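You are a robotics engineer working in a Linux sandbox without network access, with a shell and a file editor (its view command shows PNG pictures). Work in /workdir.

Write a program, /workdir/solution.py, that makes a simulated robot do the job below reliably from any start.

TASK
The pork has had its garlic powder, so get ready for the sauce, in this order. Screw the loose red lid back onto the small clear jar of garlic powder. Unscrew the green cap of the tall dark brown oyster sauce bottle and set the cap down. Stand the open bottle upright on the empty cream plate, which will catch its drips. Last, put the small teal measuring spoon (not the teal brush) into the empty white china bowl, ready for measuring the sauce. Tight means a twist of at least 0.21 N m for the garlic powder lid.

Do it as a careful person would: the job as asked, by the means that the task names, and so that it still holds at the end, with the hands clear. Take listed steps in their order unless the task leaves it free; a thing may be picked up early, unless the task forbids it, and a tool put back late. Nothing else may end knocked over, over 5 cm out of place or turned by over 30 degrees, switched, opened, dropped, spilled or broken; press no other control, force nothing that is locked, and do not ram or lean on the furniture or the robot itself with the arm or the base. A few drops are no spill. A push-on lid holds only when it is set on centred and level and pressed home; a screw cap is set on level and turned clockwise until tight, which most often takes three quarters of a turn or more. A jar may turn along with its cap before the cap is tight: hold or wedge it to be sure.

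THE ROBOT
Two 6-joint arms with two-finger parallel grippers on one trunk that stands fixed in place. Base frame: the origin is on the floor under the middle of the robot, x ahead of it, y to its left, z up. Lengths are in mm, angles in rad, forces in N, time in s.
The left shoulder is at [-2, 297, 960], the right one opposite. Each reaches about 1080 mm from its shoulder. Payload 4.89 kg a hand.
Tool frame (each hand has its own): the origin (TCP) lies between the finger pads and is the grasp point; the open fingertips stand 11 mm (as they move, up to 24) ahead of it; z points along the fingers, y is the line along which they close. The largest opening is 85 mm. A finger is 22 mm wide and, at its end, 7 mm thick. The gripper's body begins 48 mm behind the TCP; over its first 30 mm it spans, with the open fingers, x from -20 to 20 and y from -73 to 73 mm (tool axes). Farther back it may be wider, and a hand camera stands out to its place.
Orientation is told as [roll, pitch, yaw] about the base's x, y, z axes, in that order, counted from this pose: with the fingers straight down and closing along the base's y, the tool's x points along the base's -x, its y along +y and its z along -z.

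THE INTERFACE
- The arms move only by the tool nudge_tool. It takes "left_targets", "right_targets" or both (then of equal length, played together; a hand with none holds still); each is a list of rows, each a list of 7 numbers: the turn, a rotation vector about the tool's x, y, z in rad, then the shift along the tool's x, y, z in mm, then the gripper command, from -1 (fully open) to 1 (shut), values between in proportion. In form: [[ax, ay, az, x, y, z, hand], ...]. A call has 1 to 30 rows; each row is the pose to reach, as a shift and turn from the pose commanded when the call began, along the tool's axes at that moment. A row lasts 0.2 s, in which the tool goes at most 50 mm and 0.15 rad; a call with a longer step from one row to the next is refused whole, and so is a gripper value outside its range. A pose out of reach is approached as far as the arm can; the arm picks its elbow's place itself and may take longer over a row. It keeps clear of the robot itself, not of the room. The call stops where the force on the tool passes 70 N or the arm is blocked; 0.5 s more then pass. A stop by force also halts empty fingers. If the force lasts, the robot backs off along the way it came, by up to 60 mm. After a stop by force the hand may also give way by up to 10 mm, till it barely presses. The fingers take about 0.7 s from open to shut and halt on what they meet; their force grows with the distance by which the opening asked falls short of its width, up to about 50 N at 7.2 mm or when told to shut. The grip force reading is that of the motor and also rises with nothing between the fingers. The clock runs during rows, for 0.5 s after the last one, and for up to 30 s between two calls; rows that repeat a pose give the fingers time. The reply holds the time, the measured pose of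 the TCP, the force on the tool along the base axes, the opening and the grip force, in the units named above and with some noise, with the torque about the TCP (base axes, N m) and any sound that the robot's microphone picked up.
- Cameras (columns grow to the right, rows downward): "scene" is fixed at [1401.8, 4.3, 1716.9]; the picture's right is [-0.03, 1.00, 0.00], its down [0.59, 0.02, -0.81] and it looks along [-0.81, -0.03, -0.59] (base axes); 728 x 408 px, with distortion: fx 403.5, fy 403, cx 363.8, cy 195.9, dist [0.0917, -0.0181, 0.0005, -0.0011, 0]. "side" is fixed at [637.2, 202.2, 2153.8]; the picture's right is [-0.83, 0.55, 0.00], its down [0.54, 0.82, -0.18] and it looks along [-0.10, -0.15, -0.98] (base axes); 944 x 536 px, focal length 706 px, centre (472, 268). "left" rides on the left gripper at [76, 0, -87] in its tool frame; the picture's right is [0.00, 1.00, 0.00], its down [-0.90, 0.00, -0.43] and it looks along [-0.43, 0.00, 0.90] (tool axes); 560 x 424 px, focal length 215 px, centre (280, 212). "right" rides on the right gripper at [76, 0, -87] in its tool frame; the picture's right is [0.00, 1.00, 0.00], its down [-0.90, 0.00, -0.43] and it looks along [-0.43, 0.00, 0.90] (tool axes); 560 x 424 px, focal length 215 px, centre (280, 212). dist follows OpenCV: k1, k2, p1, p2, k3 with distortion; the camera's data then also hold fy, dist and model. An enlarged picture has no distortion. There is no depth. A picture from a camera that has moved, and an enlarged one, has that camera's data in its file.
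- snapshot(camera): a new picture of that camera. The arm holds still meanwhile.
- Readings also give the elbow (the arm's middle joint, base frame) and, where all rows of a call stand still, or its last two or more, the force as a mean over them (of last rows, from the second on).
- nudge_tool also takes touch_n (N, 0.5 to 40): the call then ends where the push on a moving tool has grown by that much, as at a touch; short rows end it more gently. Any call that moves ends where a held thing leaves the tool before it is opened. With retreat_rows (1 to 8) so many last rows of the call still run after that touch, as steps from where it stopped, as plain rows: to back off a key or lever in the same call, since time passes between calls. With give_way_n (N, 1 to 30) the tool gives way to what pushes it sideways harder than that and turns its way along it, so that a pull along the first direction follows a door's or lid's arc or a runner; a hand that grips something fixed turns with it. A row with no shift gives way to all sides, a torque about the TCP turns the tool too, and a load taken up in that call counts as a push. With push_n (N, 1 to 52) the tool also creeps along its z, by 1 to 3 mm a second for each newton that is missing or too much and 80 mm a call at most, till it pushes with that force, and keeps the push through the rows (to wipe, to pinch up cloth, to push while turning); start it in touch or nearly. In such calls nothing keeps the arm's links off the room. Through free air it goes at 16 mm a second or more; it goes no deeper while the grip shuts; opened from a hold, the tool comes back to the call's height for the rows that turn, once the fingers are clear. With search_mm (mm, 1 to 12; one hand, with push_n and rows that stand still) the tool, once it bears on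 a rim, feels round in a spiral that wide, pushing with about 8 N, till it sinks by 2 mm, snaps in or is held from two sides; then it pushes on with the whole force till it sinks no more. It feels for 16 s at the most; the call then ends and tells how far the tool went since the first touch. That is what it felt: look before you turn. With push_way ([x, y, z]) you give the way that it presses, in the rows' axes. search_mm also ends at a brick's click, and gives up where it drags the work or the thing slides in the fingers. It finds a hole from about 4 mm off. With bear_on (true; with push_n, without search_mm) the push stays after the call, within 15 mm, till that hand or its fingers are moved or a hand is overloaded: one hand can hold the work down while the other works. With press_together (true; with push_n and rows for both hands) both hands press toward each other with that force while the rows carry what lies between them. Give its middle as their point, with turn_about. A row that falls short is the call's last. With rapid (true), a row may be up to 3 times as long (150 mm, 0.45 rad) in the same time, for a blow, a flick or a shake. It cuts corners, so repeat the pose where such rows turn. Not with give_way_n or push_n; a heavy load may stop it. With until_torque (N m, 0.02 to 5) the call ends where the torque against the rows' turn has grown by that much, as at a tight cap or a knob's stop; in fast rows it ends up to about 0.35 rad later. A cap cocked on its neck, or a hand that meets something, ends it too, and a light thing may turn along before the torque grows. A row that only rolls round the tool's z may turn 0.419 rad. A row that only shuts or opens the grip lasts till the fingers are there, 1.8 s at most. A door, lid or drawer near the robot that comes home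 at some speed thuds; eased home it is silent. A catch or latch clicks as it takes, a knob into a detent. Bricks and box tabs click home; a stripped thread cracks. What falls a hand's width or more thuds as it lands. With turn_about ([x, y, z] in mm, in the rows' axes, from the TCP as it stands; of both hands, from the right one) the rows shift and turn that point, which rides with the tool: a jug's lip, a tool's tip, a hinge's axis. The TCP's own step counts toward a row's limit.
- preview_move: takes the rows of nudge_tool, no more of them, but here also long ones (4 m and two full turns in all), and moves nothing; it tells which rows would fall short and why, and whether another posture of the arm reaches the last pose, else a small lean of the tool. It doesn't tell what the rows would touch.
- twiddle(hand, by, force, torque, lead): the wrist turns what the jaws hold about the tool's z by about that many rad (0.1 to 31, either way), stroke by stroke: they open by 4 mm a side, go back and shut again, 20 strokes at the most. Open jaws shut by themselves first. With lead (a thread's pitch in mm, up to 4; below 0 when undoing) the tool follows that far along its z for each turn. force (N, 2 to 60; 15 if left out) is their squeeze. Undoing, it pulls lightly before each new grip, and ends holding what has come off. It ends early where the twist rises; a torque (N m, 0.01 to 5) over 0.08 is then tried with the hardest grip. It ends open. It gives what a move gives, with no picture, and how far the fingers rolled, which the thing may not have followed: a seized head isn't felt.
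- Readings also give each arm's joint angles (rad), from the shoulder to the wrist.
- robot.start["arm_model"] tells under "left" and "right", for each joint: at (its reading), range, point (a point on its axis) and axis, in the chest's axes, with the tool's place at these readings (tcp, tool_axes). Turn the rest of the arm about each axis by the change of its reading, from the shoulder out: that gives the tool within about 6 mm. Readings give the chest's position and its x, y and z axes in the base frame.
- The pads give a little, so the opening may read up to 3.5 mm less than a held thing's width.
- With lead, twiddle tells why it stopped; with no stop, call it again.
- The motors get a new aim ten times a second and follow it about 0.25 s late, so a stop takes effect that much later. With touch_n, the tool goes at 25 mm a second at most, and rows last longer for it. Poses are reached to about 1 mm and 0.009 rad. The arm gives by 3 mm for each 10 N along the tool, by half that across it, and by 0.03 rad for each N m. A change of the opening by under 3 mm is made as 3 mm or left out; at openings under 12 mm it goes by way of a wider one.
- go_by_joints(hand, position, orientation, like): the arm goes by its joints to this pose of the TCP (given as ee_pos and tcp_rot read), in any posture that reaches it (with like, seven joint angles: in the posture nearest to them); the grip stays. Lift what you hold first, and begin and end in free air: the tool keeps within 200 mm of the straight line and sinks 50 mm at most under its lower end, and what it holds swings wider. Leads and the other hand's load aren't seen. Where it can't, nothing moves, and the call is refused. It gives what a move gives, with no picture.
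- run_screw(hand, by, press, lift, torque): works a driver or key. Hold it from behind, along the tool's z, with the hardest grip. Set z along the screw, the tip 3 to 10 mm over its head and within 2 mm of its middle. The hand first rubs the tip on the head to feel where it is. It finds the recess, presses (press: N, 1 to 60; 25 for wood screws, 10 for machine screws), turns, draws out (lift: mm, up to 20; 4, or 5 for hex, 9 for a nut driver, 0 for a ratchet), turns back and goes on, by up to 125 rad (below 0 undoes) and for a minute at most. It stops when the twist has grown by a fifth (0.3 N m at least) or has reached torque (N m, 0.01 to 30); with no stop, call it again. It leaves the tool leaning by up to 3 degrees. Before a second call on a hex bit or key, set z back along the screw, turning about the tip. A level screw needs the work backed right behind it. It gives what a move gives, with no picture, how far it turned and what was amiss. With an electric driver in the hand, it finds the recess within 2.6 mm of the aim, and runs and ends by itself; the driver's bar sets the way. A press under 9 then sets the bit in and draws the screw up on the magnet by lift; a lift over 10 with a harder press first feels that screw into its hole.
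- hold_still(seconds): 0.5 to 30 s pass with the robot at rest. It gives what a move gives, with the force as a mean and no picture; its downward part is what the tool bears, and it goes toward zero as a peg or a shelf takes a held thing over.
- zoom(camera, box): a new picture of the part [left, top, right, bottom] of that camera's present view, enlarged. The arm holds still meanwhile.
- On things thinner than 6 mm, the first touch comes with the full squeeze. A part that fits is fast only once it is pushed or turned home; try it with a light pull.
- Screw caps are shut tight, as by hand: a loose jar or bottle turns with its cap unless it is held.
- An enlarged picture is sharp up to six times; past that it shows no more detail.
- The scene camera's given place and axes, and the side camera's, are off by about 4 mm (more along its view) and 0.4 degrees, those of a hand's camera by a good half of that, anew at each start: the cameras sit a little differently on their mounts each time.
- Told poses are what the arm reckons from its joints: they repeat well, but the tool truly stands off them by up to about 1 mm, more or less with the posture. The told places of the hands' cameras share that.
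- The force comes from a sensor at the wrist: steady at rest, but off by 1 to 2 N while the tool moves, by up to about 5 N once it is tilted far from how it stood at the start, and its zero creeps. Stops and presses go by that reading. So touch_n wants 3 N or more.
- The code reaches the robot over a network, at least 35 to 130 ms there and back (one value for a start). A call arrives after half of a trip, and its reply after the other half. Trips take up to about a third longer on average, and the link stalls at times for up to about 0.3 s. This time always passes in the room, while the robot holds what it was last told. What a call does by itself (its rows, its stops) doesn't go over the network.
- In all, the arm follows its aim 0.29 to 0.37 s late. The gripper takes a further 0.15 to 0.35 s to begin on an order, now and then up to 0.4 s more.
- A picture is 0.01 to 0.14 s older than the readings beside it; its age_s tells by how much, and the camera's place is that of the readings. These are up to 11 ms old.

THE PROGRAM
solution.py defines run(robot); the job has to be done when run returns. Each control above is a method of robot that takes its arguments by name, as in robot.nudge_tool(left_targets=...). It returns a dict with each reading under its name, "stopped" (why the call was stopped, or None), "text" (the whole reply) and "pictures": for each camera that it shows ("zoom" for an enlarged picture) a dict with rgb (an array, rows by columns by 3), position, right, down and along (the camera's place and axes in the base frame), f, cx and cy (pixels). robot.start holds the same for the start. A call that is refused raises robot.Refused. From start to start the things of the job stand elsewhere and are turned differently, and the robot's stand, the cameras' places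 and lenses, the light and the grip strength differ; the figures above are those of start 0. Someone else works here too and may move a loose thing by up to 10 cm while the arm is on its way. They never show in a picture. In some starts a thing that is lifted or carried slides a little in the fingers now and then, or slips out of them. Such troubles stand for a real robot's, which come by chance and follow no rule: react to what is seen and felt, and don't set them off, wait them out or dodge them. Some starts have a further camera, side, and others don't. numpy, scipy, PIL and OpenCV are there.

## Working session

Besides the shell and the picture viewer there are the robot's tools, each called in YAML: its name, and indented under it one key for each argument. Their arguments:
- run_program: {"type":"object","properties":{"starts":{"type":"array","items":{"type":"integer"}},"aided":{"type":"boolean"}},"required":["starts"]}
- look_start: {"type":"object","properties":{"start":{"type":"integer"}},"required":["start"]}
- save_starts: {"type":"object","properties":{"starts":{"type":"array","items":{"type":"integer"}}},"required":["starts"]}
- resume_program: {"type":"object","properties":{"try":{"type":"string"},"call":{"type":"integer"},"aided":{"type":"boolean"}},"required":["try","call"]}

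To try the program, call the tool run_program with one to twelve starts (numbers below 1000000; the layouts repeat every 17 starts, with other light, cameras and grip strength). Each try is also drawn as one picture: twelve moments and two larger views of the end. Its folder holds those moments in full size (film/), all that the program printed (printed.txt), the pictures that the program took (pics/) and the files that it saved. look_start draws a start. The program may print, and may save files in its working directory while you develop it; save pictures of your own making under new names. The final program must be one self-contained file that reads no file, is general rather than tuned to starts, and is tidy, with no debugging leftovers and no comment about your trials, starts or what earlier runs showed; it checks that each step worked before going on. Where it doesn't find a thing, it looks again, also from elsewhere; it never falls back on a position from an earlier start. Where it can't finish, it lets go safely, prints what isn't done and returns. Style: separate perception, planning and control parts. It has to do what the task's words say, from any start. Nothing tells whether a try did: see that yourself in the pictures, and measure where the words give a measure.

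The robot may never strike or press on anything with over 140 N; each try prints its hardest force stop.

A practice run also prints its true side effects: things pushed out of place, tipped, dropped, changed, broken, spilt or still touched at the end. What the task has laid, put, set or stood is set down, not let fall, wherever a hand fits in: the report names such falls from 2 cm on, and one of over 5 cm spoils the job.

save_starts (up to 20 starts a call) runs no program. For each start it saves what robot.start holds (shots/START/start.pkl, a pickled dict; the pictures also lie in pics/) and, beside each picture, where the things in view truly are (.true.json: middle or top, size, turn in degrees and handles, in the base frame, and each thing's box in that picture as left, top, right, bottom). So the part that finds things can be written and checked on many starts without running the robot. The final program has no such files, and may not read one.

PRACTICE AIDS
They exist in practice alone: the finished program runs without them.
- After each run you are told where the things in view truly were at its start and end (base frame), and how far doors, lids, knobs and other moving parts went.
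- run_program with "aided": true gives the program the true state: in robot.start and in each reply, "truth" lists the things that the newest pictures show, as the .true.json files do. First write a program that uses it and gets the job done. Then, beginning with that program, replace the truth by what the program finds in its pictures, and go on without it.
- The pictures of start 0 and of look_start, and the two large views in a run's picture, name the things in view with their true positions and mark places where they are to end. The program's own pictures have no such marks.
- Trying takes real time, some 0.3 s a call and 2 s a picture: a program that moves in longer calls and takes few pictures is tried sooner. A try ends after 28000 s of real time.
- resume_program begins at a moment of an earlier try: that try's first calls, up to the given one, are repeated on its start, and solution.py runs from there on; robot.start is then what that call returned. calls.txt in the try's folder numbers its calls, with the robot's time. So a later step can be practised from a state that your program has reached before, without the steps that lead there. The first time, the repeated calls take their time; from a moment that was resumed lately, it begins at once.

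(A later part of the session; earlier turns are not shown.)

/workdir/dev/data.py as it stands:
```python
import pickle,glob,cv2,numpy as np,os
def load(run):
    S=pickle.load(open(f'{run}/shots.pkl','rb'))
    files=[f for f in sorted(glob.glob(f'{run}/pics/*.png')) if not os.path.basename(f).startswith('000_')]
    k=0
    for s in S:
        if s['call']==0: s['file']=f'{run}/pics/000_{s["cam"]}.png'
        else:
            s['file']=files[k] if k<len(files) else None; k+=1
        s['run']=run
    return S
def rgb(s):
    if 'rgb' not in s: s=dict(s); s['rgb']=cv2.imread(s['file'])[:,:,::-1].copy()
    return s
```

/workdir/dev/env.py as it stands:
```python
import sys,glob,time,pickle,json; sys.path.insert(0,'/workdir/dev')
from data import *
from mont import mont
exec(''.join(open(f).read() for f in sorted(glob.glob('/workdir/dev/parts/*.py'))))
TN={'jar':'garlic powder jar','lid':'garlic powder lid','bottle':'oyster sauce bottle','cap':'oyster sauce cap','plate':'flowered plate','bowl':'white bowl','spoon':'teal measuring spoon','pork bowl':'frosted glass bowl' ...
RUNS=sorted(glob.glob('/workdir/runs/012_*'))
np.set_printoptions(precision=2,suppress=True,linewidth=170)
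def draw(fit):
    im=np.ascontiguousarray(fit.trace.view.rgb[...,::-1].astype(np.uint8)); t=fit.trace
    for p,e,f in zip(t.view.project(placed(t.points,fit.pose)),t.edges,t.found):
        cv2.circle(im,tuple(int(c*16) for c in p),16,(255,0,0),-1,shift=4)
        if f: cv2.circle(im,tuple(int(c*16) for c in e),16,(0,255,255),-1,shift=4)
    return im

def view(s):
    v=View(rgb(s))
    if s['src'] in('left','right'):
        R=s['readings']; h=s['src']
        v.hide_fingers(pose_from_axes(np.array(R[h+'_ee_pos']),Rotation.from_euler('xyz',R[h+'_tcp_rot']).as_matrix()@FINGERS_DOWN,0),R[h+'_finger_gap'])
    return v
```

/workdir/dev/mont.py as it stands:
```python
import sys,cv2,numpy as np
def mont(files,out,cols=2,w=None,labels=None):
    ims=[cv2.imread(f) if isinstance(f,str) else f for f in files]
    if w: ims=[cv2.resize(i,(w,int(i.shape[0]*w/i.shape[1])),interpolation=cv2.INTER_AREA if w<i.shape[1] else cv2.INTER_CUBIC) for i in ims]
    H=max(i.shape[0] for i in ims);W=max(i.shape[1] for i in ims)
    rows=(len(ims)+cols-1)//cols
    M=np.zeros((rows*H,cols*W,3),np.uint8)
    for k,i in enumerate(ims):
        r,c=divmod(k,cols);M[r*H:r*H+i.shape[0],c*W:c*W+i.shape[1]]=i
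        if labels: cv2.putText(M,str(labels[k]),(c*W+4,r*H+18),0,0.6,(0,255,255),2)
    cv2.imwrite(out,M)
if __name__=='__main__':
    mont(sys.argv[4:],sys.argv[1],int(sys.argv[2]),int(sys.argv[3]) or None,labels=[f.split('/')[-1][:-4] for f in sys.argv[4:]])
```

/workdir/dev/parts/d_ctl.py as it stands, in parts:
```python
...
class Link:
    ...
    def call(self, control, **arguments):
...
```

```bash
cd /workdir; cp solution.py dev/sol_017.py; for s in 25 26; do echo == $s; grep -v "egg roll" runs/017_start$s/log.txt | sed -n '/measure (.plate/,/find_band/p' | cut -c1-200 | head -34; done
```

```text
== 25
## measure ('plate', ([748.34, 182.16, 914.  ,   0.  ,   0.  ,   0.  ]), 'sup', 0.95, 'truth', ([750., 180., 926.]), 'mount', ([-0.71, -0.21,  2.62]))
     truth oyster sauce bottle [496.0, 53.0, 1061.0] -> [499.0, 53.0, 1099.0] {'yaw': 82.0, 'tilt': 5}
  [87] t146.7 l n4 p[495.8 54.7 1139.5] r[-0.004 -1.126 -0.359] F[0.3 -0.3 -12.8] T[0.14 0.31 0.05] g68.4/57.1   
  [88] t147.5 l n1 p[495.7 54.2 1139.5] r[-0.004 -1.127 -0.359] F[-0.2 -0.1 -12.7] T[0.14 0.31 0.04] g68.4/56.4   
     truth oyster sauce bottle [499.0, 53.0, 1099.0] -> [550.0, 78.0, 1099.0] {'yaw': 82.0, 'tilt': 5}
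  [89] t149.0 l n4 p[546.4 80.2 1139.4] r[-0.004 -1.126 -0.359] F[-0.6 -0.1 -12.2] T[0.15 0.35 0.04] g68.4/57.1   
     truth oyster sauce bottle [550.0, 78.0, 1099.0] -> [601.0, 104.0, 1099.0] {'yaw': 82.0, 'tilt': 5}
  [90] t150.5 l n4 p[597.6 105.6 1139.4] r[-0.004 -1.126 -0.359] F[-0.1 -0.1 -12.5] T[0.14 0.37 0.02] g68.4/56.8   
     truth oyster sauce bottle [601.0, 104.0, 1099.0] -> [651.0, 129.0, 1099.0] {'yaw': 82.0, 'tilt': 5}
  [91] t151.9 l n4 p[648.0 131.0 1139.5] r[-0.004 -1.126 -0.359] F[0.1 -0.1 -12.1] T[0.18 0.39 0.02] g68.4/57.1   
     truth oyster sauce bottle [651.0, 129.0, 1099.0] -> [702.0, 155.0, 1099.0] {'yaw': 82.0, 'tilt': 5}
  [92] t153.4 l n4 p[698.9 156.9 1139.1] r[-0.004 -1.127 -0.359] F[-0.3 -0.9 -12.7] T[0.17 0.3 0.12] g68.4/56.9   
     truth oyster sauce bottle [702.0, 155.0, 1099.0] -> [753.0, 180.0, 1099.0] {'yaw': 82.0, 'tilt': 5}
  [93] t154.9 l n4 p[749.6 181.7 1139.5] r[-0.004 -1.127 -0.359] F[0.4 -0.6 -12.2] T[0.17 0.4 0.04] g68.4/56.9   
  [94] zoom right measure plate
## measure ('plate', ([748.7 , 181.74, 914.  ,   0.  ,   0.  ,   0.  ]), 'sup', 0.9, 'truth', ([750., 180., 926.]), 'mount', ([-0.71, -0.21,  2.62]))
     truth oyster sauce bottle [753.0, 180.0, 1099.0] -> [752.0, 180.0, 1069.0] {'yaw': 82.0, 'tilt': 5}
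  [95] t158.2 l n17 p[749.2 181.8 1109.0] r[0.0 -1.127 -0.361] F[1.2 0.0 -9.7] T[0.16 0.29 -0.04] g68.4/56.3 {'touch_n': 5.0} row 13 (left hand): touch 
  [96] t159.1 l n1 p[749.4 181.8 1108.9] r[-0.002 -1.129 -0.361] F[1.3 -0.5 -2.4] T[0.12 0.32 -0.01] g68.4/56.6   
     truth oyster sauce bottle [753.0, 180.0, 1069.0] -> [765.0, 175.0, 1066.0] {'yaw': 82.0, 'tilt': 0}
  [97] t161.6 l n1 p[748.8 181.4 1109.6] r[0.004 -1.128 -0.365] F[0.2 -0.4 1.7] T[0.13 0.26 0.05] g85.3/0.1   
  [98] t163.5 l n6 p[651.6 218.4 1154.8] r[0.002 -1.129 -0.365] F[0.7 -0.2 1.5] T[0.12 0.26 0.01] g85.3/0.1   
  [99] snapshot right watch 
  [100] snapshot scene watch 
  [101] snapshot side watch 
## watch {'bottle': [748.0, 182.0], 'jar': [538.0, -63.0], 'plate': [749.0, 182.0], 'bowl': [823.0, -38.0], 'pork bowl': [623.0, -378.0], 'cap': [659.0, -56.0]}
## find_band (([762.34, 176.16]), ([ 765.,  175., 1066.]))
== 26
## measure ('plate', ([750.48, 228.34, 914.  ,   0.  ,   0.  ,   0.  ]), 'sup', 0.9, 'truth', ([750., 230., 926.]), 'mount', ([-1.28, -0.09, -3.93]))
     truth oyster sauce bottle [545.0, 96.0, 1061.0] -> [546.0, 96.0, 1101.0] {'yaw': -12.0, 'tilt': 4}
  [95] t161.6 l n4 p[545.7 96.5 1140.7] r[-0.007 -1.125 -0.25] F[-0.4 -3.6 -12.8] T[0.29 0.24 0.43] g68.0/56.1   
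  [96] t162.5 l n1 p[545.7 96.5 1140.7] r[-0.007 -1.127 -0.248] F[-0.4 -3.5 -12.8] T[0.29 0.24 0.43] g68.0/55.6   
     truth oyster sauce bottle [546.0, 96.0, 1101.0] -> [598.0, 129.0, 1101.0] {'yaw': -12.0, 'tilt': 4}
  [97] t164.0 l n4 p[597.3 129.5 1140.7] r[-0.007 -1.126 -0.249] F[-0.8 -4.1 -12.4] T[0.3 0.25 0.54] g67.5/56.1   
     truth oyster sauce bottle [598.0, 129.0, 1101.0] -> [649.0, 163.0, 1101.0] {'yaw': -12.0, 'tilt': 4}
  [98] t165.5 l n4 p[648.4 162.6 1141.6] r[-0.007 -1.126 -0.249] F[-0.6 -4.3 -11.9] T[0.33 0.32 0.52] g67.5/56.2   
     truth oyster sauce bottle [649.0, 163.0, 1101.0] -> [700.0, 196.0, 1101.0] {'yaw': -12.0, 'tilt': 4}
  [99] t167.0 l n4 p[699.2 195.3 1140.9] r[-0.007 -1.126 -0.248] F[-1.0 -3.7 -12.1] T[0.28 0.28 0.49] g67.5/55.6   
     truth oyster sauce bottle [700.0, 196.0, 1101.0] -> [751.0, 229.0, 1101.0] {'yaw': -12.0, 'tilt': 4}
  [100] t168.5 l n4 p[750.7 229.2 1141.0] r[-0.007 -1.126 -0.248] F[-0.6 -4.1 -12.5] T[0.32 0.26 0.53] g67.5/55.6   
  [101] zoom right measure plate
## measure ('plate', ([751.04, 228.38, 914.  ,   0.  ,   0.  ,   0.  ]), 'sup', 0.9, 'truth', ([750., 230., 926.]), 'mount', ([-1.28, -0.09, -3.93]))
     truth oyster sauce bottle [751.0, 229.0, 1101.0] -> [751.0, 229.0, 1068.0] {'yaw': -12.0, 'tilt': 4}
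  [102] t172.0 l n17 p[750.5 229.2 1108.6] r[-0.009 -1.129 -0.246] F[0.6 -3.9 -9.3] T[0.28 0.32 0.48] g67.5/55.8 {'touch_n': 5.0} row 14 (left hand): touch 
  [103] t172.9 l n1 p[750.3 228.3 1108.6] r[0.0 -1.128 -0.255] F[1.1 -3.3 -1.8] T[0.38 0.38 0.44] g67.5/55.8   
     truth oyster sauce bottle [751.0, 229.0, 1068.0] -> [762.0, 227.0, 1066.0] {'yaw': -12.0, 'tilt': 0}
  [104] t175.4 l n1 p[749.9 228.4 1108.9] r[-0.002 -1.129 -0.254] F[-0.6 -3.6 2.1] T[0.28 0.27 0.48] g85.1/0.0   
  [105] t177.3 l n6 p[649.6 254.8 1154.6] r[-0.002 -1.129 -0.254] F[0.1 -3.9 1.9] T[0.29 0.27 0.47] g85.1/0.1   
  [106] snapshot right watch 
  [107] snapshot scene watch 
  [108] snapshot side watch 
## watch {'bottle': [750.0, 228.0], 'jar': [507.0, -6.0], 'plate': [751.0, 228.0], 'bowl': [825.0, 11.0], 'pork bowl': [627.0, -328.0], 'cap': [664.0, -8.0]}
## find_band (([762.48, 228.34]), ([ 762.,  227., 1066.]))
```

```bash
cd /workdir && grep -v "egg roll" runs/017_start24/log.txt | grep -B10 -A26 "SETBACK" | cut -c1-220 | head -60
```

```text
  [45] t74.3 r n4 p[493.3 -40.3 1035.7] r[0.0 -0.001 -0.085] F[-0.4 -0.3 0.4] T[0.04 -0.05 0.02] g63.7/46.4   
  [46] t75.9 r n4 p[493.4 -40.1 1035.5] r[0.0 -0.005 -0.086] F[-4.7 -4.0 39.5] T[-0.12 0.31 0.01] g63.7/46.7   
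  [47] t79.5 r n18 p[494.8 -39.5 1035.7] r[-0.004 -0.005 -0.297] F[-0.7 -0.8 2.2] T[-0.02 0.05 0.01] g63.7/46.3 {'until_torque': 0.33} row 8 (right hand): the torque grew by the amount asked 
## turn (True, 262)
## wring (True, 262)
  [48] t80.5 r n1 p[493.7 -39.8 1035.9] r[0.004 -0.005 -0.295] F[1.2 -0.6 0.5] T[-0.03 0.0 0.04] g63.7/46.6   
  [49] t81.8 r n1 p[493.7 -39.8 1035.9] r[0.002 -0.002 -0.293] F[0.1 -0.7 -0.1] T[0.1 0.0 0.02] g76.7/0.0   
  [50] t83.2 r n3 p[493.7 -39.9 1080.3] r[0.002 -0.002 -0.293] F[0.1 -0.1 -0.4] T[0.03 0.01 0.0] g76.7/0.1   
  [51] zoom right measure jar
## measure ('jar', None, 'sup', 0.0, 'truth', ([494., -39., 970.]), 'mount', ([ 1.94, -0.08, -4.09]))
!! SETBACK the jar is no longer where it was
  [52] t87.2 r n15 p[493.5 -40.3 1095.9] r[0.002 -0.003 1.689] F[0.3 -0.2 0.2] T[0.02 0.03 0.01] g76.7/0.0   
  [53] zoom right measure jar
## measure ('jar', ([ 493.39,  -38.39, 1013.  ,    0.  ,    0.  ,    0.  ]), 'sup', 0.96, 'truth', ([494., -39., 970.]), 'mount', ([ 1.94, -0.08, -4.09]))
  [54] t88.3 r n1 p[493.5 -38.7 1070.1] r[0.002 -0.003 1.787] F[0.4 0.7 0.4] T[-0.09 0.04 0.03] g76.7/0.1   
  [55] t90.9 r n9 p[493.4 -38.7 1035.7] r[0.0 -0.003 1.787] F[0.1 -0.6 0.4] T[0.09 0.01 0.03] g76.7/0.0 {'touch_n': 5.0}  
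  [56] t93.2 r n1 p[493.4 -38.7 1035.9] r[0.0 -0.003 1.787] F[-0.3 -0.9 -0.1] T[0.14 -0.06 0.05] g63.7/46.3   
  [57] t94.3 r n2 p[493.4 -38.6 1035.8] r[-0.001 -0.003 1.787] F[-2.7 -2.2 21.8] T[-0.03 0.14 0.04] g63.7/46.1   
  [58] t95.3 r n27 p[493.5 -38.4 1035.9] r[0.0 -0.004 1.777] F[-0.4 0.3 1.6] T[0.03 -0.05 0.01] g63.7/46.5 {'until_torque': 0.15} row 2 (right hand): the torque grew by the amount asked 
## turn (True, 263)
  [59] t96.2 r n1 p[493.4 -38.5 1035.9] r[0.0 -0.003 1.784] F[-0.3 0.0 0.2] T[0.08 0.0 0.01] g63.7/46.1   
  [60] t97.6 r n1 p[493.4 -38.4 1036.0] r[0.0 0.0 1.784] F[-0.1 0.3 0.4] T[-0.02 -0.04 0.02] g77.5/0.0   
  [61] t98.6 r n1 p[493.4 -38.4 1036.0] r[0.0 0.0 1.784] F[0.2 -0.3 0.3] T[0.06 0.02 0.03] g77.5/0.2   
  [62] t100.7 r n1 p[493.4 -38.4 1036.2] r[0.0 0.0 1.784] F[0.3 -0.1 2.5] T[0.01 0.03 0.02] g63.7/46.4   
  [63] t102.3 r n4 p[493.4 -38.4 1036.2] r[0.0 0.0 1.784] F[0.3 -0.2 2.8] T[0.04 0.05 0.02] g63.7/46.7   
  [64] t103.9 r n4 p[493.5 -38.2 1036.0] r[-0.002 0.0 1.784] F[-3.8 -2.6 39.6] T[-0.24 0.36 0.01] g63.7/46.5   
  [65] t105.0 r n18 p[494.4 -38.1 1036.0] r[-0.002 0.0 1.763] F[0.5 -0.9 1.7] T[0.09 0.0 0.0] g63.7/46.7 {'until_torque': 0.33} row 3 (right hand): the torque grew by the amount asked 
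## turn (True, 264)
## wring (True, 264)
  [66] t105.9 r n1 p[493.9 -38.1 1036.1] r[-0.004 0.0 1.766] F[1.5 -0.8 2.6] T[0.15 0.0 0.02] g63.7/46.5   
  [67] t107.3 r n1 p[492.9 -38.0 1035.3] r[0.0 0.0 1.766] F[0.5 -0.6 0.2] T[0.09 0.06 0.05] g77.5/0.0   
  [68] t108.7 r n3 p[493.1 -38.1 1080.7] r[0.0 0.0 1.766] F[0.1 -0.4 -0.1] T[0.07 0.01 0.01] g77.5/0.1   
  [69] zoom right measure jar
## measure ('jar', ([ 493.42,  -38.38, 1013.  ,    0.  ,    0.  ,    0.  ]), 'sup', 0.96, 'truth', ([494., -39., 970.]), 'mount', ([ 1.94, -0.08, -4.09]))
  [70] t110.1 r n1 p[493.1 -38.1 1080.6] r[0.0 0.0 1.766] F[-0.2 -0.3 -0.1] T[0.05 -0.05 0.02] g85.3/0.1   
  [71] snapshot right watch 
  [72] snapshot scene watch 
```

View /workdir/runs/017_start25/film.png

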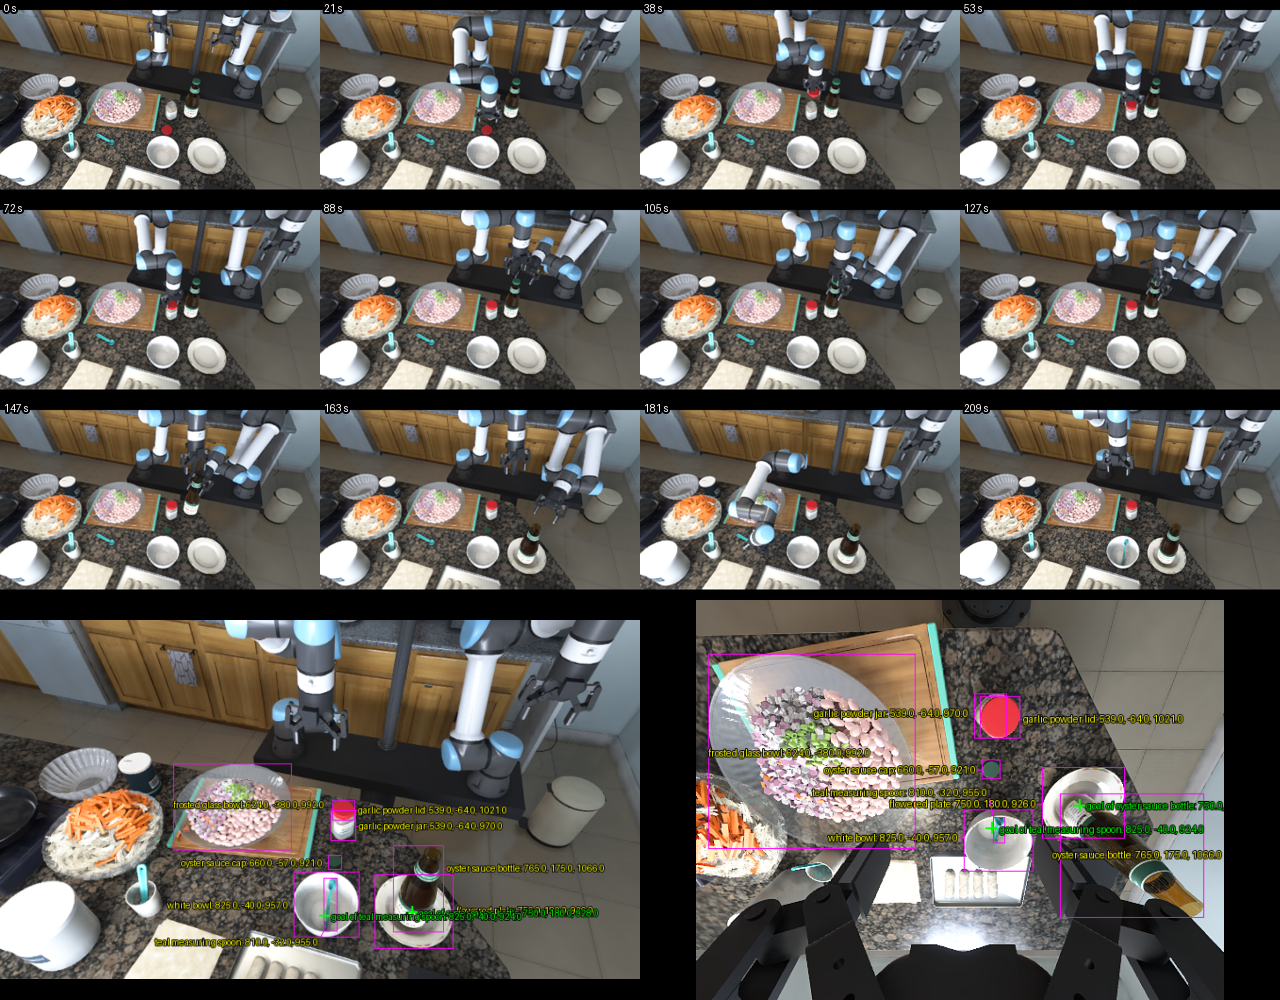

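```bash
cd /workdir/dev && cat > t_shot.py <<'E'
from env import *
# usage: run call[,call..]
ims=[]
for a in sys.argv[1:]:
    r,calls=a.split(':'); S=load(glob.glob(f'/workdir/runs/{r}*')[0])
    for c in calls.split(','):
        ims+=[rgb(s)['rgb'][...,::-1] for s in S if s['call']==int(c)]
mont(ims,'../view/m.png',min(len(ims),3),460)
E
python3 t_shot.py 017_start24:51,53,69; grep -c . ../runs/017_start29/log.txt; grep -v "egg roll" ../runs/017_start29/log.txt | grep "^##" | cut -c1-170
```

```text
301
## survey {'lid': [1.0, 2.0], 'bottle': [1.0, 2.0], 'jar': [-1.0, 1.0], 'plate': [1.0, -0.0], 'bowl': [2.0, -1.0], 'pork bowl': [-0.0, 1.0]}
## measure ('lid', ([607.03,  -8.87, 914.  ,   0.  ,   0.  ,  -0.  ]), 'sup', 1.01, 'truth', ([610., -10., 922.]), 'mount', ([-0.  , -0.75,  1.58]))
## measure ('lid', ([609.07,  -9.64, 914.  ,   0.  ,   0.  ,   0.  ]), 'sup', 1.11, 'truth', ([610., -10., 922.]), 'mount', ([-0.74,  0.72,  2.45]))
## measure ('lid', ([609.3 ,  -9.64, 914.  ,   0.  ,   0.  ,   0.  ]), 'sup', 0.93, 'truth', ([610., -10., 922.]), 'mount', ([-0.71,  0.04,  2.23]))
## watch {'lid': [609.0, -10.0], 'bottle': [469.0, 52.0], 'jar': [434.0, -64.0], 'plate': [701.0, 230.0], 'bowl': [777.0, 9.0], 'pork bowl': [574.0, -329.0]}
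## measure ('lid', ([609.25,  -9.82, 914.  ,   0.  ,   0.  ,   0.  ]), 'sup', 0.93, 'truth', ([610., -10., 922.]), 'mount', ([-0.71,  0.04,  2.23]))
## measure ('lid', ([609.29,  -9.81, 914.  ,   0.  ,   0.  ,   0.  ]), 'sup', 1.0, 'truth', ([610., -10., 922.]), 'mount', ([-0.71,  0.04,  2.23]))
## measure ('jar', ([434.3 , -64.84, 914.  ,   0.  ,   0.  ,   0.26]), 'sup', 1.1, 'truth', ([435., -65., 970.]), 'mount', ([-0.71,  0.08,  2.05]))
## held (([-1.57,  0.35, 20.3 ]), ([ -0.17,  -0.29, -57.3 ]), 'sup', 0.83, 'lid', ([ 373.13,  -35.74, 1055.  ]), ([ 374.,  -36., 1063.]))
## held (([-1.13,  0.3 , 20.3 ]), ([ -0.17,  -0.29, -57.3 ]), 'sup', 0.8, 'lid', ([ 434.64,  -65.43, 1038.  ]), ([ 435.,  -66., 1046.]))
## contact_side [-0.74  0.67]
## held (([-1.41,  0.36, 20.3 ]), ([ -0.17,  -0.29, -57.3 ]), 'sup', 0.83, 'lid', ([ 434.6 ,  -65.24, 1032.5 ]), ([ 435.,  -65., 1041.]))
## contact_side [0.82 0.57]
## held (([-1.03,  0.22, 20.3 ]), ([ -0.17,  -0.29, -57.3 ]), 'sup', 0.85, 'lid', ([ 433.89,  -64.86, 1032.8 ]), ([ 434.,  -65., 1041.]))
## contact_side [-0.33 -0.94]
## held (([-0.8 ,  0.35, 20.3 ]), ([ -0.17,  -0.29, -57.3 ]), 'sup', 0.85, 'lid', ([ 435.09,  -63.71, 1033.2 ]), ([ 436.,  -64., 1041.]))
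## contact_side [-0.96 -0.29]
## held (([-1.18,  0.42, 20.3 ]), ([ -0.17,  -0.29, -57.3 ]), 'sup', 0.81, 'lid', ([ 434.05,  -64.43, 1032.9 ]), ([ 435.,  -65., 1041.]))
## contact_side [ 1.   -0.09]
## held (([-1.15,  0.55, 20.3 ]), ([ -0.17,  -0.29, -57.3 ]), 'sup', 0.83, 'lid', ([ 433.49,  -65.06, 1033.  ]), ([ 434.,  -65., 1041.]))
## turn (False, 138)
## turn (True, 251)
## turn (True, 259)
## wring (True, 259)
## measure ('jar', ([ 433.49,  -64.06, 1013.  ,    0.  ,    0.  ,    0.  ]), 'sup', 0.94, 'truth', ([434., -64., 970.]), 'mount', ([-0.71,  0.08,  2.05]))
## watch {'bottle': [469.0, 52.0], 'jar': [433.0, -64.0], 'plate': [701.0, 230.0], 'bowl': [777.0, 9.0], 'pork bowl': [574.0, -329.0]}
## measure ('bottle', ([ 467.32,   49.96, 1197.  ,    0.  ,    0.  ,    0.  ]), 'sup', 0.99, 'truth', ([ 468.,   50., 1061.]), 'mount', ([-0.71,  0.08,  2.05]))
## measure ('bottle', ([ 467.31,   50.02, 1197.  ,    0.  ,    0.  ,    0.  ]), 'sup', 0.98, 'truth', ([ 468.,   50., 1061.]), 'mount', ([-0.71,  0.08,  2.05]))
## measure ('bottle', ([ 467.41,   49.37, 1197.  ,    0.  ,    0.  ,    0.  ]), 'sup', 0.99, 'truth', ([ 468.,   50., 1061.]), 'mount', ([-0.71,  0.08,  2.05]))
## set_down [611.54  -7.98]
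## measure ('cap', ([613.43,  -7.94, 914.  ,   0.  ,   0.  ,   0.  ]), 'sup', 0.73, 'truth', ([614.,  -8., 921.]), 'mount', ([-0.71,  0.08,  2.05]))
## measure ('plate', ([699.6 , 230.37, 914.  ,   0.  ,   0.  ,   0.  ]), 'sup', 0.91, 'truth', ([700., 230., 926.]), 'mount', ([-0.71,  0.08,  2.05]))
## measure ('plate', ([699.32, 230.66, 914.  ,   0.  ,   0.  ,   0.  ]), 'sup', 0.85, 'truth', ([700., 230., 926.]), 'mount', ([-0.71,  0.08,  2.05]))
## watch {'bottle': [700.0, 230.0], 'jar': [433.0, -64.0], 'plate': [699.0, 231.0], 'bowl': [777.0, 9.0], 'pork bowl': [574.0, -329.0], 'cap': [613.0, -8.0]}
## find_band (([703.6 , 230.37]), ([ 701.,  230., 1066.]))
## watch {'bottle': [700.0, 230.0], 'jar': [433.0, -64.0], 'plate': [699.0, 231.0], 'bowl': [777.0, 9.0], 'pork bowl': [574.0, -329.0], 'cap': [613.0, -8.0]}
## locate (([ 762.89, -262.89,  914.  ,    0.  ,    0.  ,    4.96]), ([ 763., -263.,  917.]), ([ 840., -485.]))
## spoon_grasp (([ 759.32, -227.25,  934.16,   -0.64,    0.08,    1.82]), (0.0), 15.833516460025983)
## spoon_release (([ 741.98,   35.12, 1011.81,    0.  ,    0.  ,    2.38]), 9.577766019533819)
## measure ('bowl', ([774.5 ,  10.31, 914.  ,   0.  ,   0.  ,   0.  ]), 'sup', 1.17, 'truth', ([775.,  10., 957.]), 'mount', ([-0.71,  0.08,  2.05]))
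## spoon_release (([ 739.1 ,   36.18, 1011.81,    0.  ,    0.  ,    2.38]), 9.577766019533868)
## measure ('bowl', ([774.04,  10.15, 914.  ,   0.  ,   0.  ,   0.  ]), 'sup', 1.21, 'truth', ([775.,  10., 957.]), 'mount', ([-0.71,  0.08,  2.05]))
## teal_area 1684.0
```

View /workdir/view/m.png

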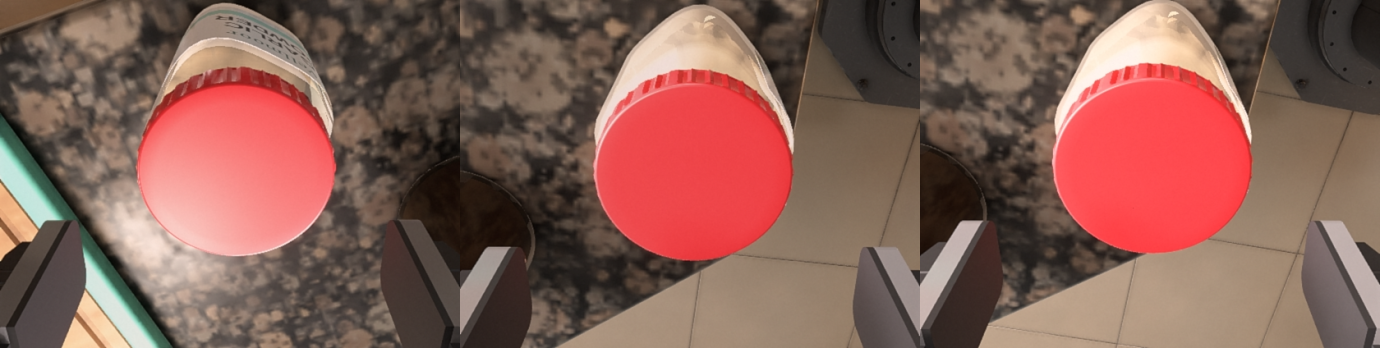

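```bash
cd /workdir && grep -v "egg roll" runs/017_start29/log.txt | sed -n "/measure ('jar', (\[434.3/,/turn (False/p" | grep -v "zoom\|## held" | cut -c1-175; for s in 18 23 24 25 26; do echo $s $(grep -c contact_side runs/017_start$s/log.txt); done
```

```text
## measure ('jar', ([434.3 , -64.84, 914.  ,   0.  ,   0.  ,   0.26]), 'sup', 1.1, 'truth', ([435., -65., 970.]), 'mount', ([-0.71,  0.08,  2.05]))
     truth garlic powder lid [374.0, -36.0, 1063.0] -> [435.0, -66.0, 1046.0] {'yaw': -141.0, 'tilt': 0}
  [28] t42.4 r n3 p[435.6 -66.1 1058.3] r[-0.013 -0.002 2.499] F[-0.4 0.4 0.3] T[-0.06 -0.04 0.01] g63.6/59.8   
     truth garlic powder lid [435.0, -66.0, 1046.0] -> [435.0, -66.0, 1039.0] {'yaw': -141.0, 'tilt': 0}
  [30] t43.7 r n2 p[435.9 -66.1 1051.7] r[-0.011 0.0 2.499] F[-0.4 -0.3 0.2] T[0.02 -0.03 0.02] g63.6/60.3   
  [31] t45.3 r n4 p[436.0 -66.1 1051.8] r[-0.011 0.0 2.499] F[0.3 -0.1 0.0] T[0.01 0.06 0.03] g63.6/60.4   
     truth garlic powder lid [435.0, -66.0, 1040.0] -> [435.0, -66.0, 1034.0] {'yaw': -141.0, 'tilt': 0}
  [32] t46.7 r n6 p[435.7 -66.1 1046.4] r[-0.011 -0.002 2.499] F[0.1 -0.8 0.0] T[0.13 0.02 0.02] g63.6/59.6 {'touch_n': 4.0} row 4 (right hand): touch 
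  [33] t48.3 r n4 p[435.7 -65.9 1046.0] r[-0.012 -0.005 2.501] F[0.1 -0.9 6.6] T[0.16 0.25 0.02] g63.6/60.0   
## contact_side [-0.74  0.67]
     truth garlic powder lid [435.0, -65.0, 1034.0] -> [435.0, -65.0, 1041.0] {'yaw': -141.0, 'tilt': 0}
  [34] t49.6 r n3 p[435.8 -66.0 1052.8] r[-0.012 0.0 2.499] F[0.3 -0.1 -0.7] T[0.01 0.06 0.0] g63.6/60.1   
  [36] t50.8 r n1 p[434.6 -64.8 1051.8] r[-0.01 0.0 2.499] F[-0.2 0.1 -0.2] T[-0.02 -0.01 0.01] g63.6/59.5   
  [37] t52.3 r n4 p[434.6 -64.8 1051.8] r[-0.01 0.0 2.499] F[0.5 0.1 0.1] T[-0.01 0.09 0.01] g63.6/60.0   
     truth garlic powder lid [434.0, -64.0, 1039.0] -> [435.0, -64.0, 1034.0] {'yaw': -141.0, 'tilt': 0}
  [38] t53.8 r n6 p[435.2 -64.6 1046.2] r[-0.012 0.0 2.499] F[-0.1 0.4 1.2] T[-0.04 0.02 0.02] g63.6/59.8 {'touch_n': 4.0} row 4 (right hand): touch 
     truth garlic powder lid [435.0, -64.0, 1034.0] -> [435.0, -65.0, 1030.0] {'yaw': -141.0, 'tilt': 0}
  [39] t55.4 r n4 p[435.0 -65.2 1042.7] r[-0.012 0.0 2.499] F[0.4 0.1 0.7] T[0.02 0.05 0.02] g63.6/60.3   
## contact_side [0.82 0.57]
     truth garlic powder lid [435.0, -65.0, 1030.0] -> [434.0, -65.0, 1041.0] {'yaw': -141.0, 'tilt': 0}
  [40] t56.7 r n3 p[434.7 -65.5 1053.1] r[-0.012 0.0 2.499] F[0.7 -0.2 -0.9] T[0.03 0.11 0.0] g63.6/59.7   
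     truth garlic powder lid [434.0, -65.0, 1041.0] -> [436.0, -64.0, 1039.0] {'yaw': -141.0, 'tilt': 0}
  [42] t57.8 r n1 p[435.9 -64.1 1051.4] r[-0.01 0.0 2.499] F[0.4 0.3 -0.4] T[-0.05 0.06 0.0] g63.6/59.8   
  [43] t59.4 r n4 p[435.9 -64.1 1051.3] r[-0.01 0.0 2.499] F[0.6 0.5 -0.5] T[-0.07 0.1 0.01] g63.6/60.5   
     truth garlic powder lid [436.0, -64.0, 1039.0] -> [436.0, -64.0, 1034.0] {'yaw': -141.0, 'tilt': 0}
  [44] t60.8 r n6 p[435.9 -64.0 1046.3] r[-0.01 0.0 2.499] F[0.5 1.2 1.4] T[-0.16 0.09 0.0] g63.6/60.4 {'touch_n': 4.0} row 4 (right hand): touch 
  [45] t62.3 r n4 p[435.9 -64.0 1046.0] r[-0.007 0.0 2.499] F[0.3 1.0 7.1] T[-0.33 0.21 0.01] g63.6/60.0   
## contact_side [-0.33 -0.94]
     truth garlic powder lid [436.0, -64.0, 1034.0] -> [436.0, -64.0, 1041.0] {'yaw': -141.0, 'tilt': 0}
  [46] t63.7 r n3 p[435.8 -64.1 1053.5] r[-0.012 0.0 2.499] F[0.2 0.7 -0.7] T[-0.11 0.04 -0.01] g63.6/59.7   
     truth garlic powder lid [436.0, -64.0, 1041.0] -> [434.0, -65.0, 1039.0] {'yaw': -141.0, 'tilt': 0}
  [48] t64.8 r n1 p[434.8 -64.9 1051.2] r[-0.011 0.0 2.499] F[-0.1 -0.1 0.3] T[0.01 0.0 0.0] g63.6/60.1   
  [49] t66.4 r n4 p[434.8 -64.8 1051.2] r[-0.011 0.0 2.499] F[-0.4 -0.1 0.4] T[0.02 -0.06 0.01] g63.6/59.8   
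     truth garlic powder lid [435.0, -64.0, 1039.0] -> [435.0, -64.0, 1034.0] {'yaw': -141.0, 'tilt': 0}
  [50] t67.8 r n6 p[435.2 -64.9 1046.0] r[-0.012 0.0 2.499] F[-0.5 -0.1 0.7] T[0.03 -0.03 0.03] g63.6/59.7 {'touch_n': 4.0} row 4 (right hand): touch 
     truth garlic powder lid [435.0, -64.0, 1034.0] -> [435.0, -64.0, 1031.0] {'yaw': -141.0, 'tilt': 0}
  [51] t69.3 r n4 p[435.3 -64.8 1042.8] r[-0.012 0.0 2.499] F[-0.3 -0.1 0.0] T[0.01 -0.03 0.02] g63.6/60.2   
## contact_side [-0.96 -0.29]
     truth garlic powder lid [435.0, -64.0, 1031.0] -> [435.0, -65.0, 1041.0] {'yaw': -141.0, 'tilt': 0}
  [52] t70.7 r n3 p[435.1 -65.0 1053.2] r[-0.012 0.0 2.499] F[-0.3 -0.3 -0.4] T[0.04 -0.03 -0.01] g63.6/60.5   
  [54] t71.9 r n1 p[433.9 -64.9 1051.1] r[-0.011 0.0 2.499] F[-0.4 0.5 -0.2] T[-0.07 -0.04 0.01] g63.6/59.8   
  [55] t73.4 r n4 p[433.9 -64.9 1051.2] r[-0.011 0.0 2.499] F[0.1 0.6 0.1] T[-0.08 0.03 0.01] g63.6/60.3   
     truth garlic powder lid [434.0, -64.0, 1039.0] -> [434.0, -64.0, 1034.0] {'yaw': -141.0, 'tilt': 0}
  [56] t74.8 r n6 p[434.1 -64.4 1046.0] r[-0.012 0.0 2.499] F[-0.6 0.0 1.0] T[0.03 -0.14 0.01] g63.6/60.3 {'touch_n': 4.0} row 4 (right hand): touch 
  [57] t76.4 r n4 p[434.5 -64.7 1045.6] r[-0.014 0.005 2.499] F[-0.9 0.2 5.7] T[-0.11 -0.22 0.0] g63.6/59.7   
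## contact_side [ 1.   -0.09]
     truth garlic powder lid [434.0, -64.0, 1033.0] -> [434.0, -65.0, 1041.0] {'yaw': -141.0, 'tilt': 0}
  [58] t77.8 r n3 p[434.6 -65.5 1053.3] r[-0.012 0.0 2.5] F[0.5 0.1 -0.8] T[-0.02 0.09 -0.02] g63.6/60.0   
  [60] t78.9 r n1 p[435.4 -65.1 1051.3] r[-0.01 0.0 2.5] F[0.4 -0.6 0.8] T[0.07 0.08 0.0] g63.6/59.9   
  [61] t80.5 r n4 p[435.4 -65.3 1051.4] r[-0.01 0.0 2.5] F[0.4 -0.6 0.8] T[0.08 0.08 0.0] g63.6/59.3   
     truth garlic powder lid [435.0, -65.0, 1039.0] -> [435.0, -65.0, 1024.0] {'yaw': -141.0, 'tilt': 0}
  [62] t82.4 r n6 p[435.3 -65.2 1036.4] r[-0.01 -0.002 2.5] F[1.2 -0.7 0.2] T[0.12 0.14 0.02] g63.6/60.0 {'touch_n': 4.0} row 6 (right hand): touch 
  [63] t83.5 r n2 p[435.6 -65.0 1036.2] r[-0.009 -0.002 2.499] F[-0.7 -2.3 20.1] T[-0.04 0.41 0.02] g63.6/60.1   
  [64] t84.5 r n1 p[435.6 -65.0 1036.2] r[-0.009 -0.002 2.499] F[-0.9 -2.0 20.5] T[-0.09 0.38 0.02] g63.6/60.2   
  [65] t90.3 r n25 p[434.2 -65.1 1034.9] r[-0.005 -0.011 0.103] F[2.9 -0.2 19.0] T[0.01 0.18 0.06] g63.6/59.7 {'until_torque': 0.15}  
## turn (False, 138)
18 0
23 0
24 0
25 0
26 0
```

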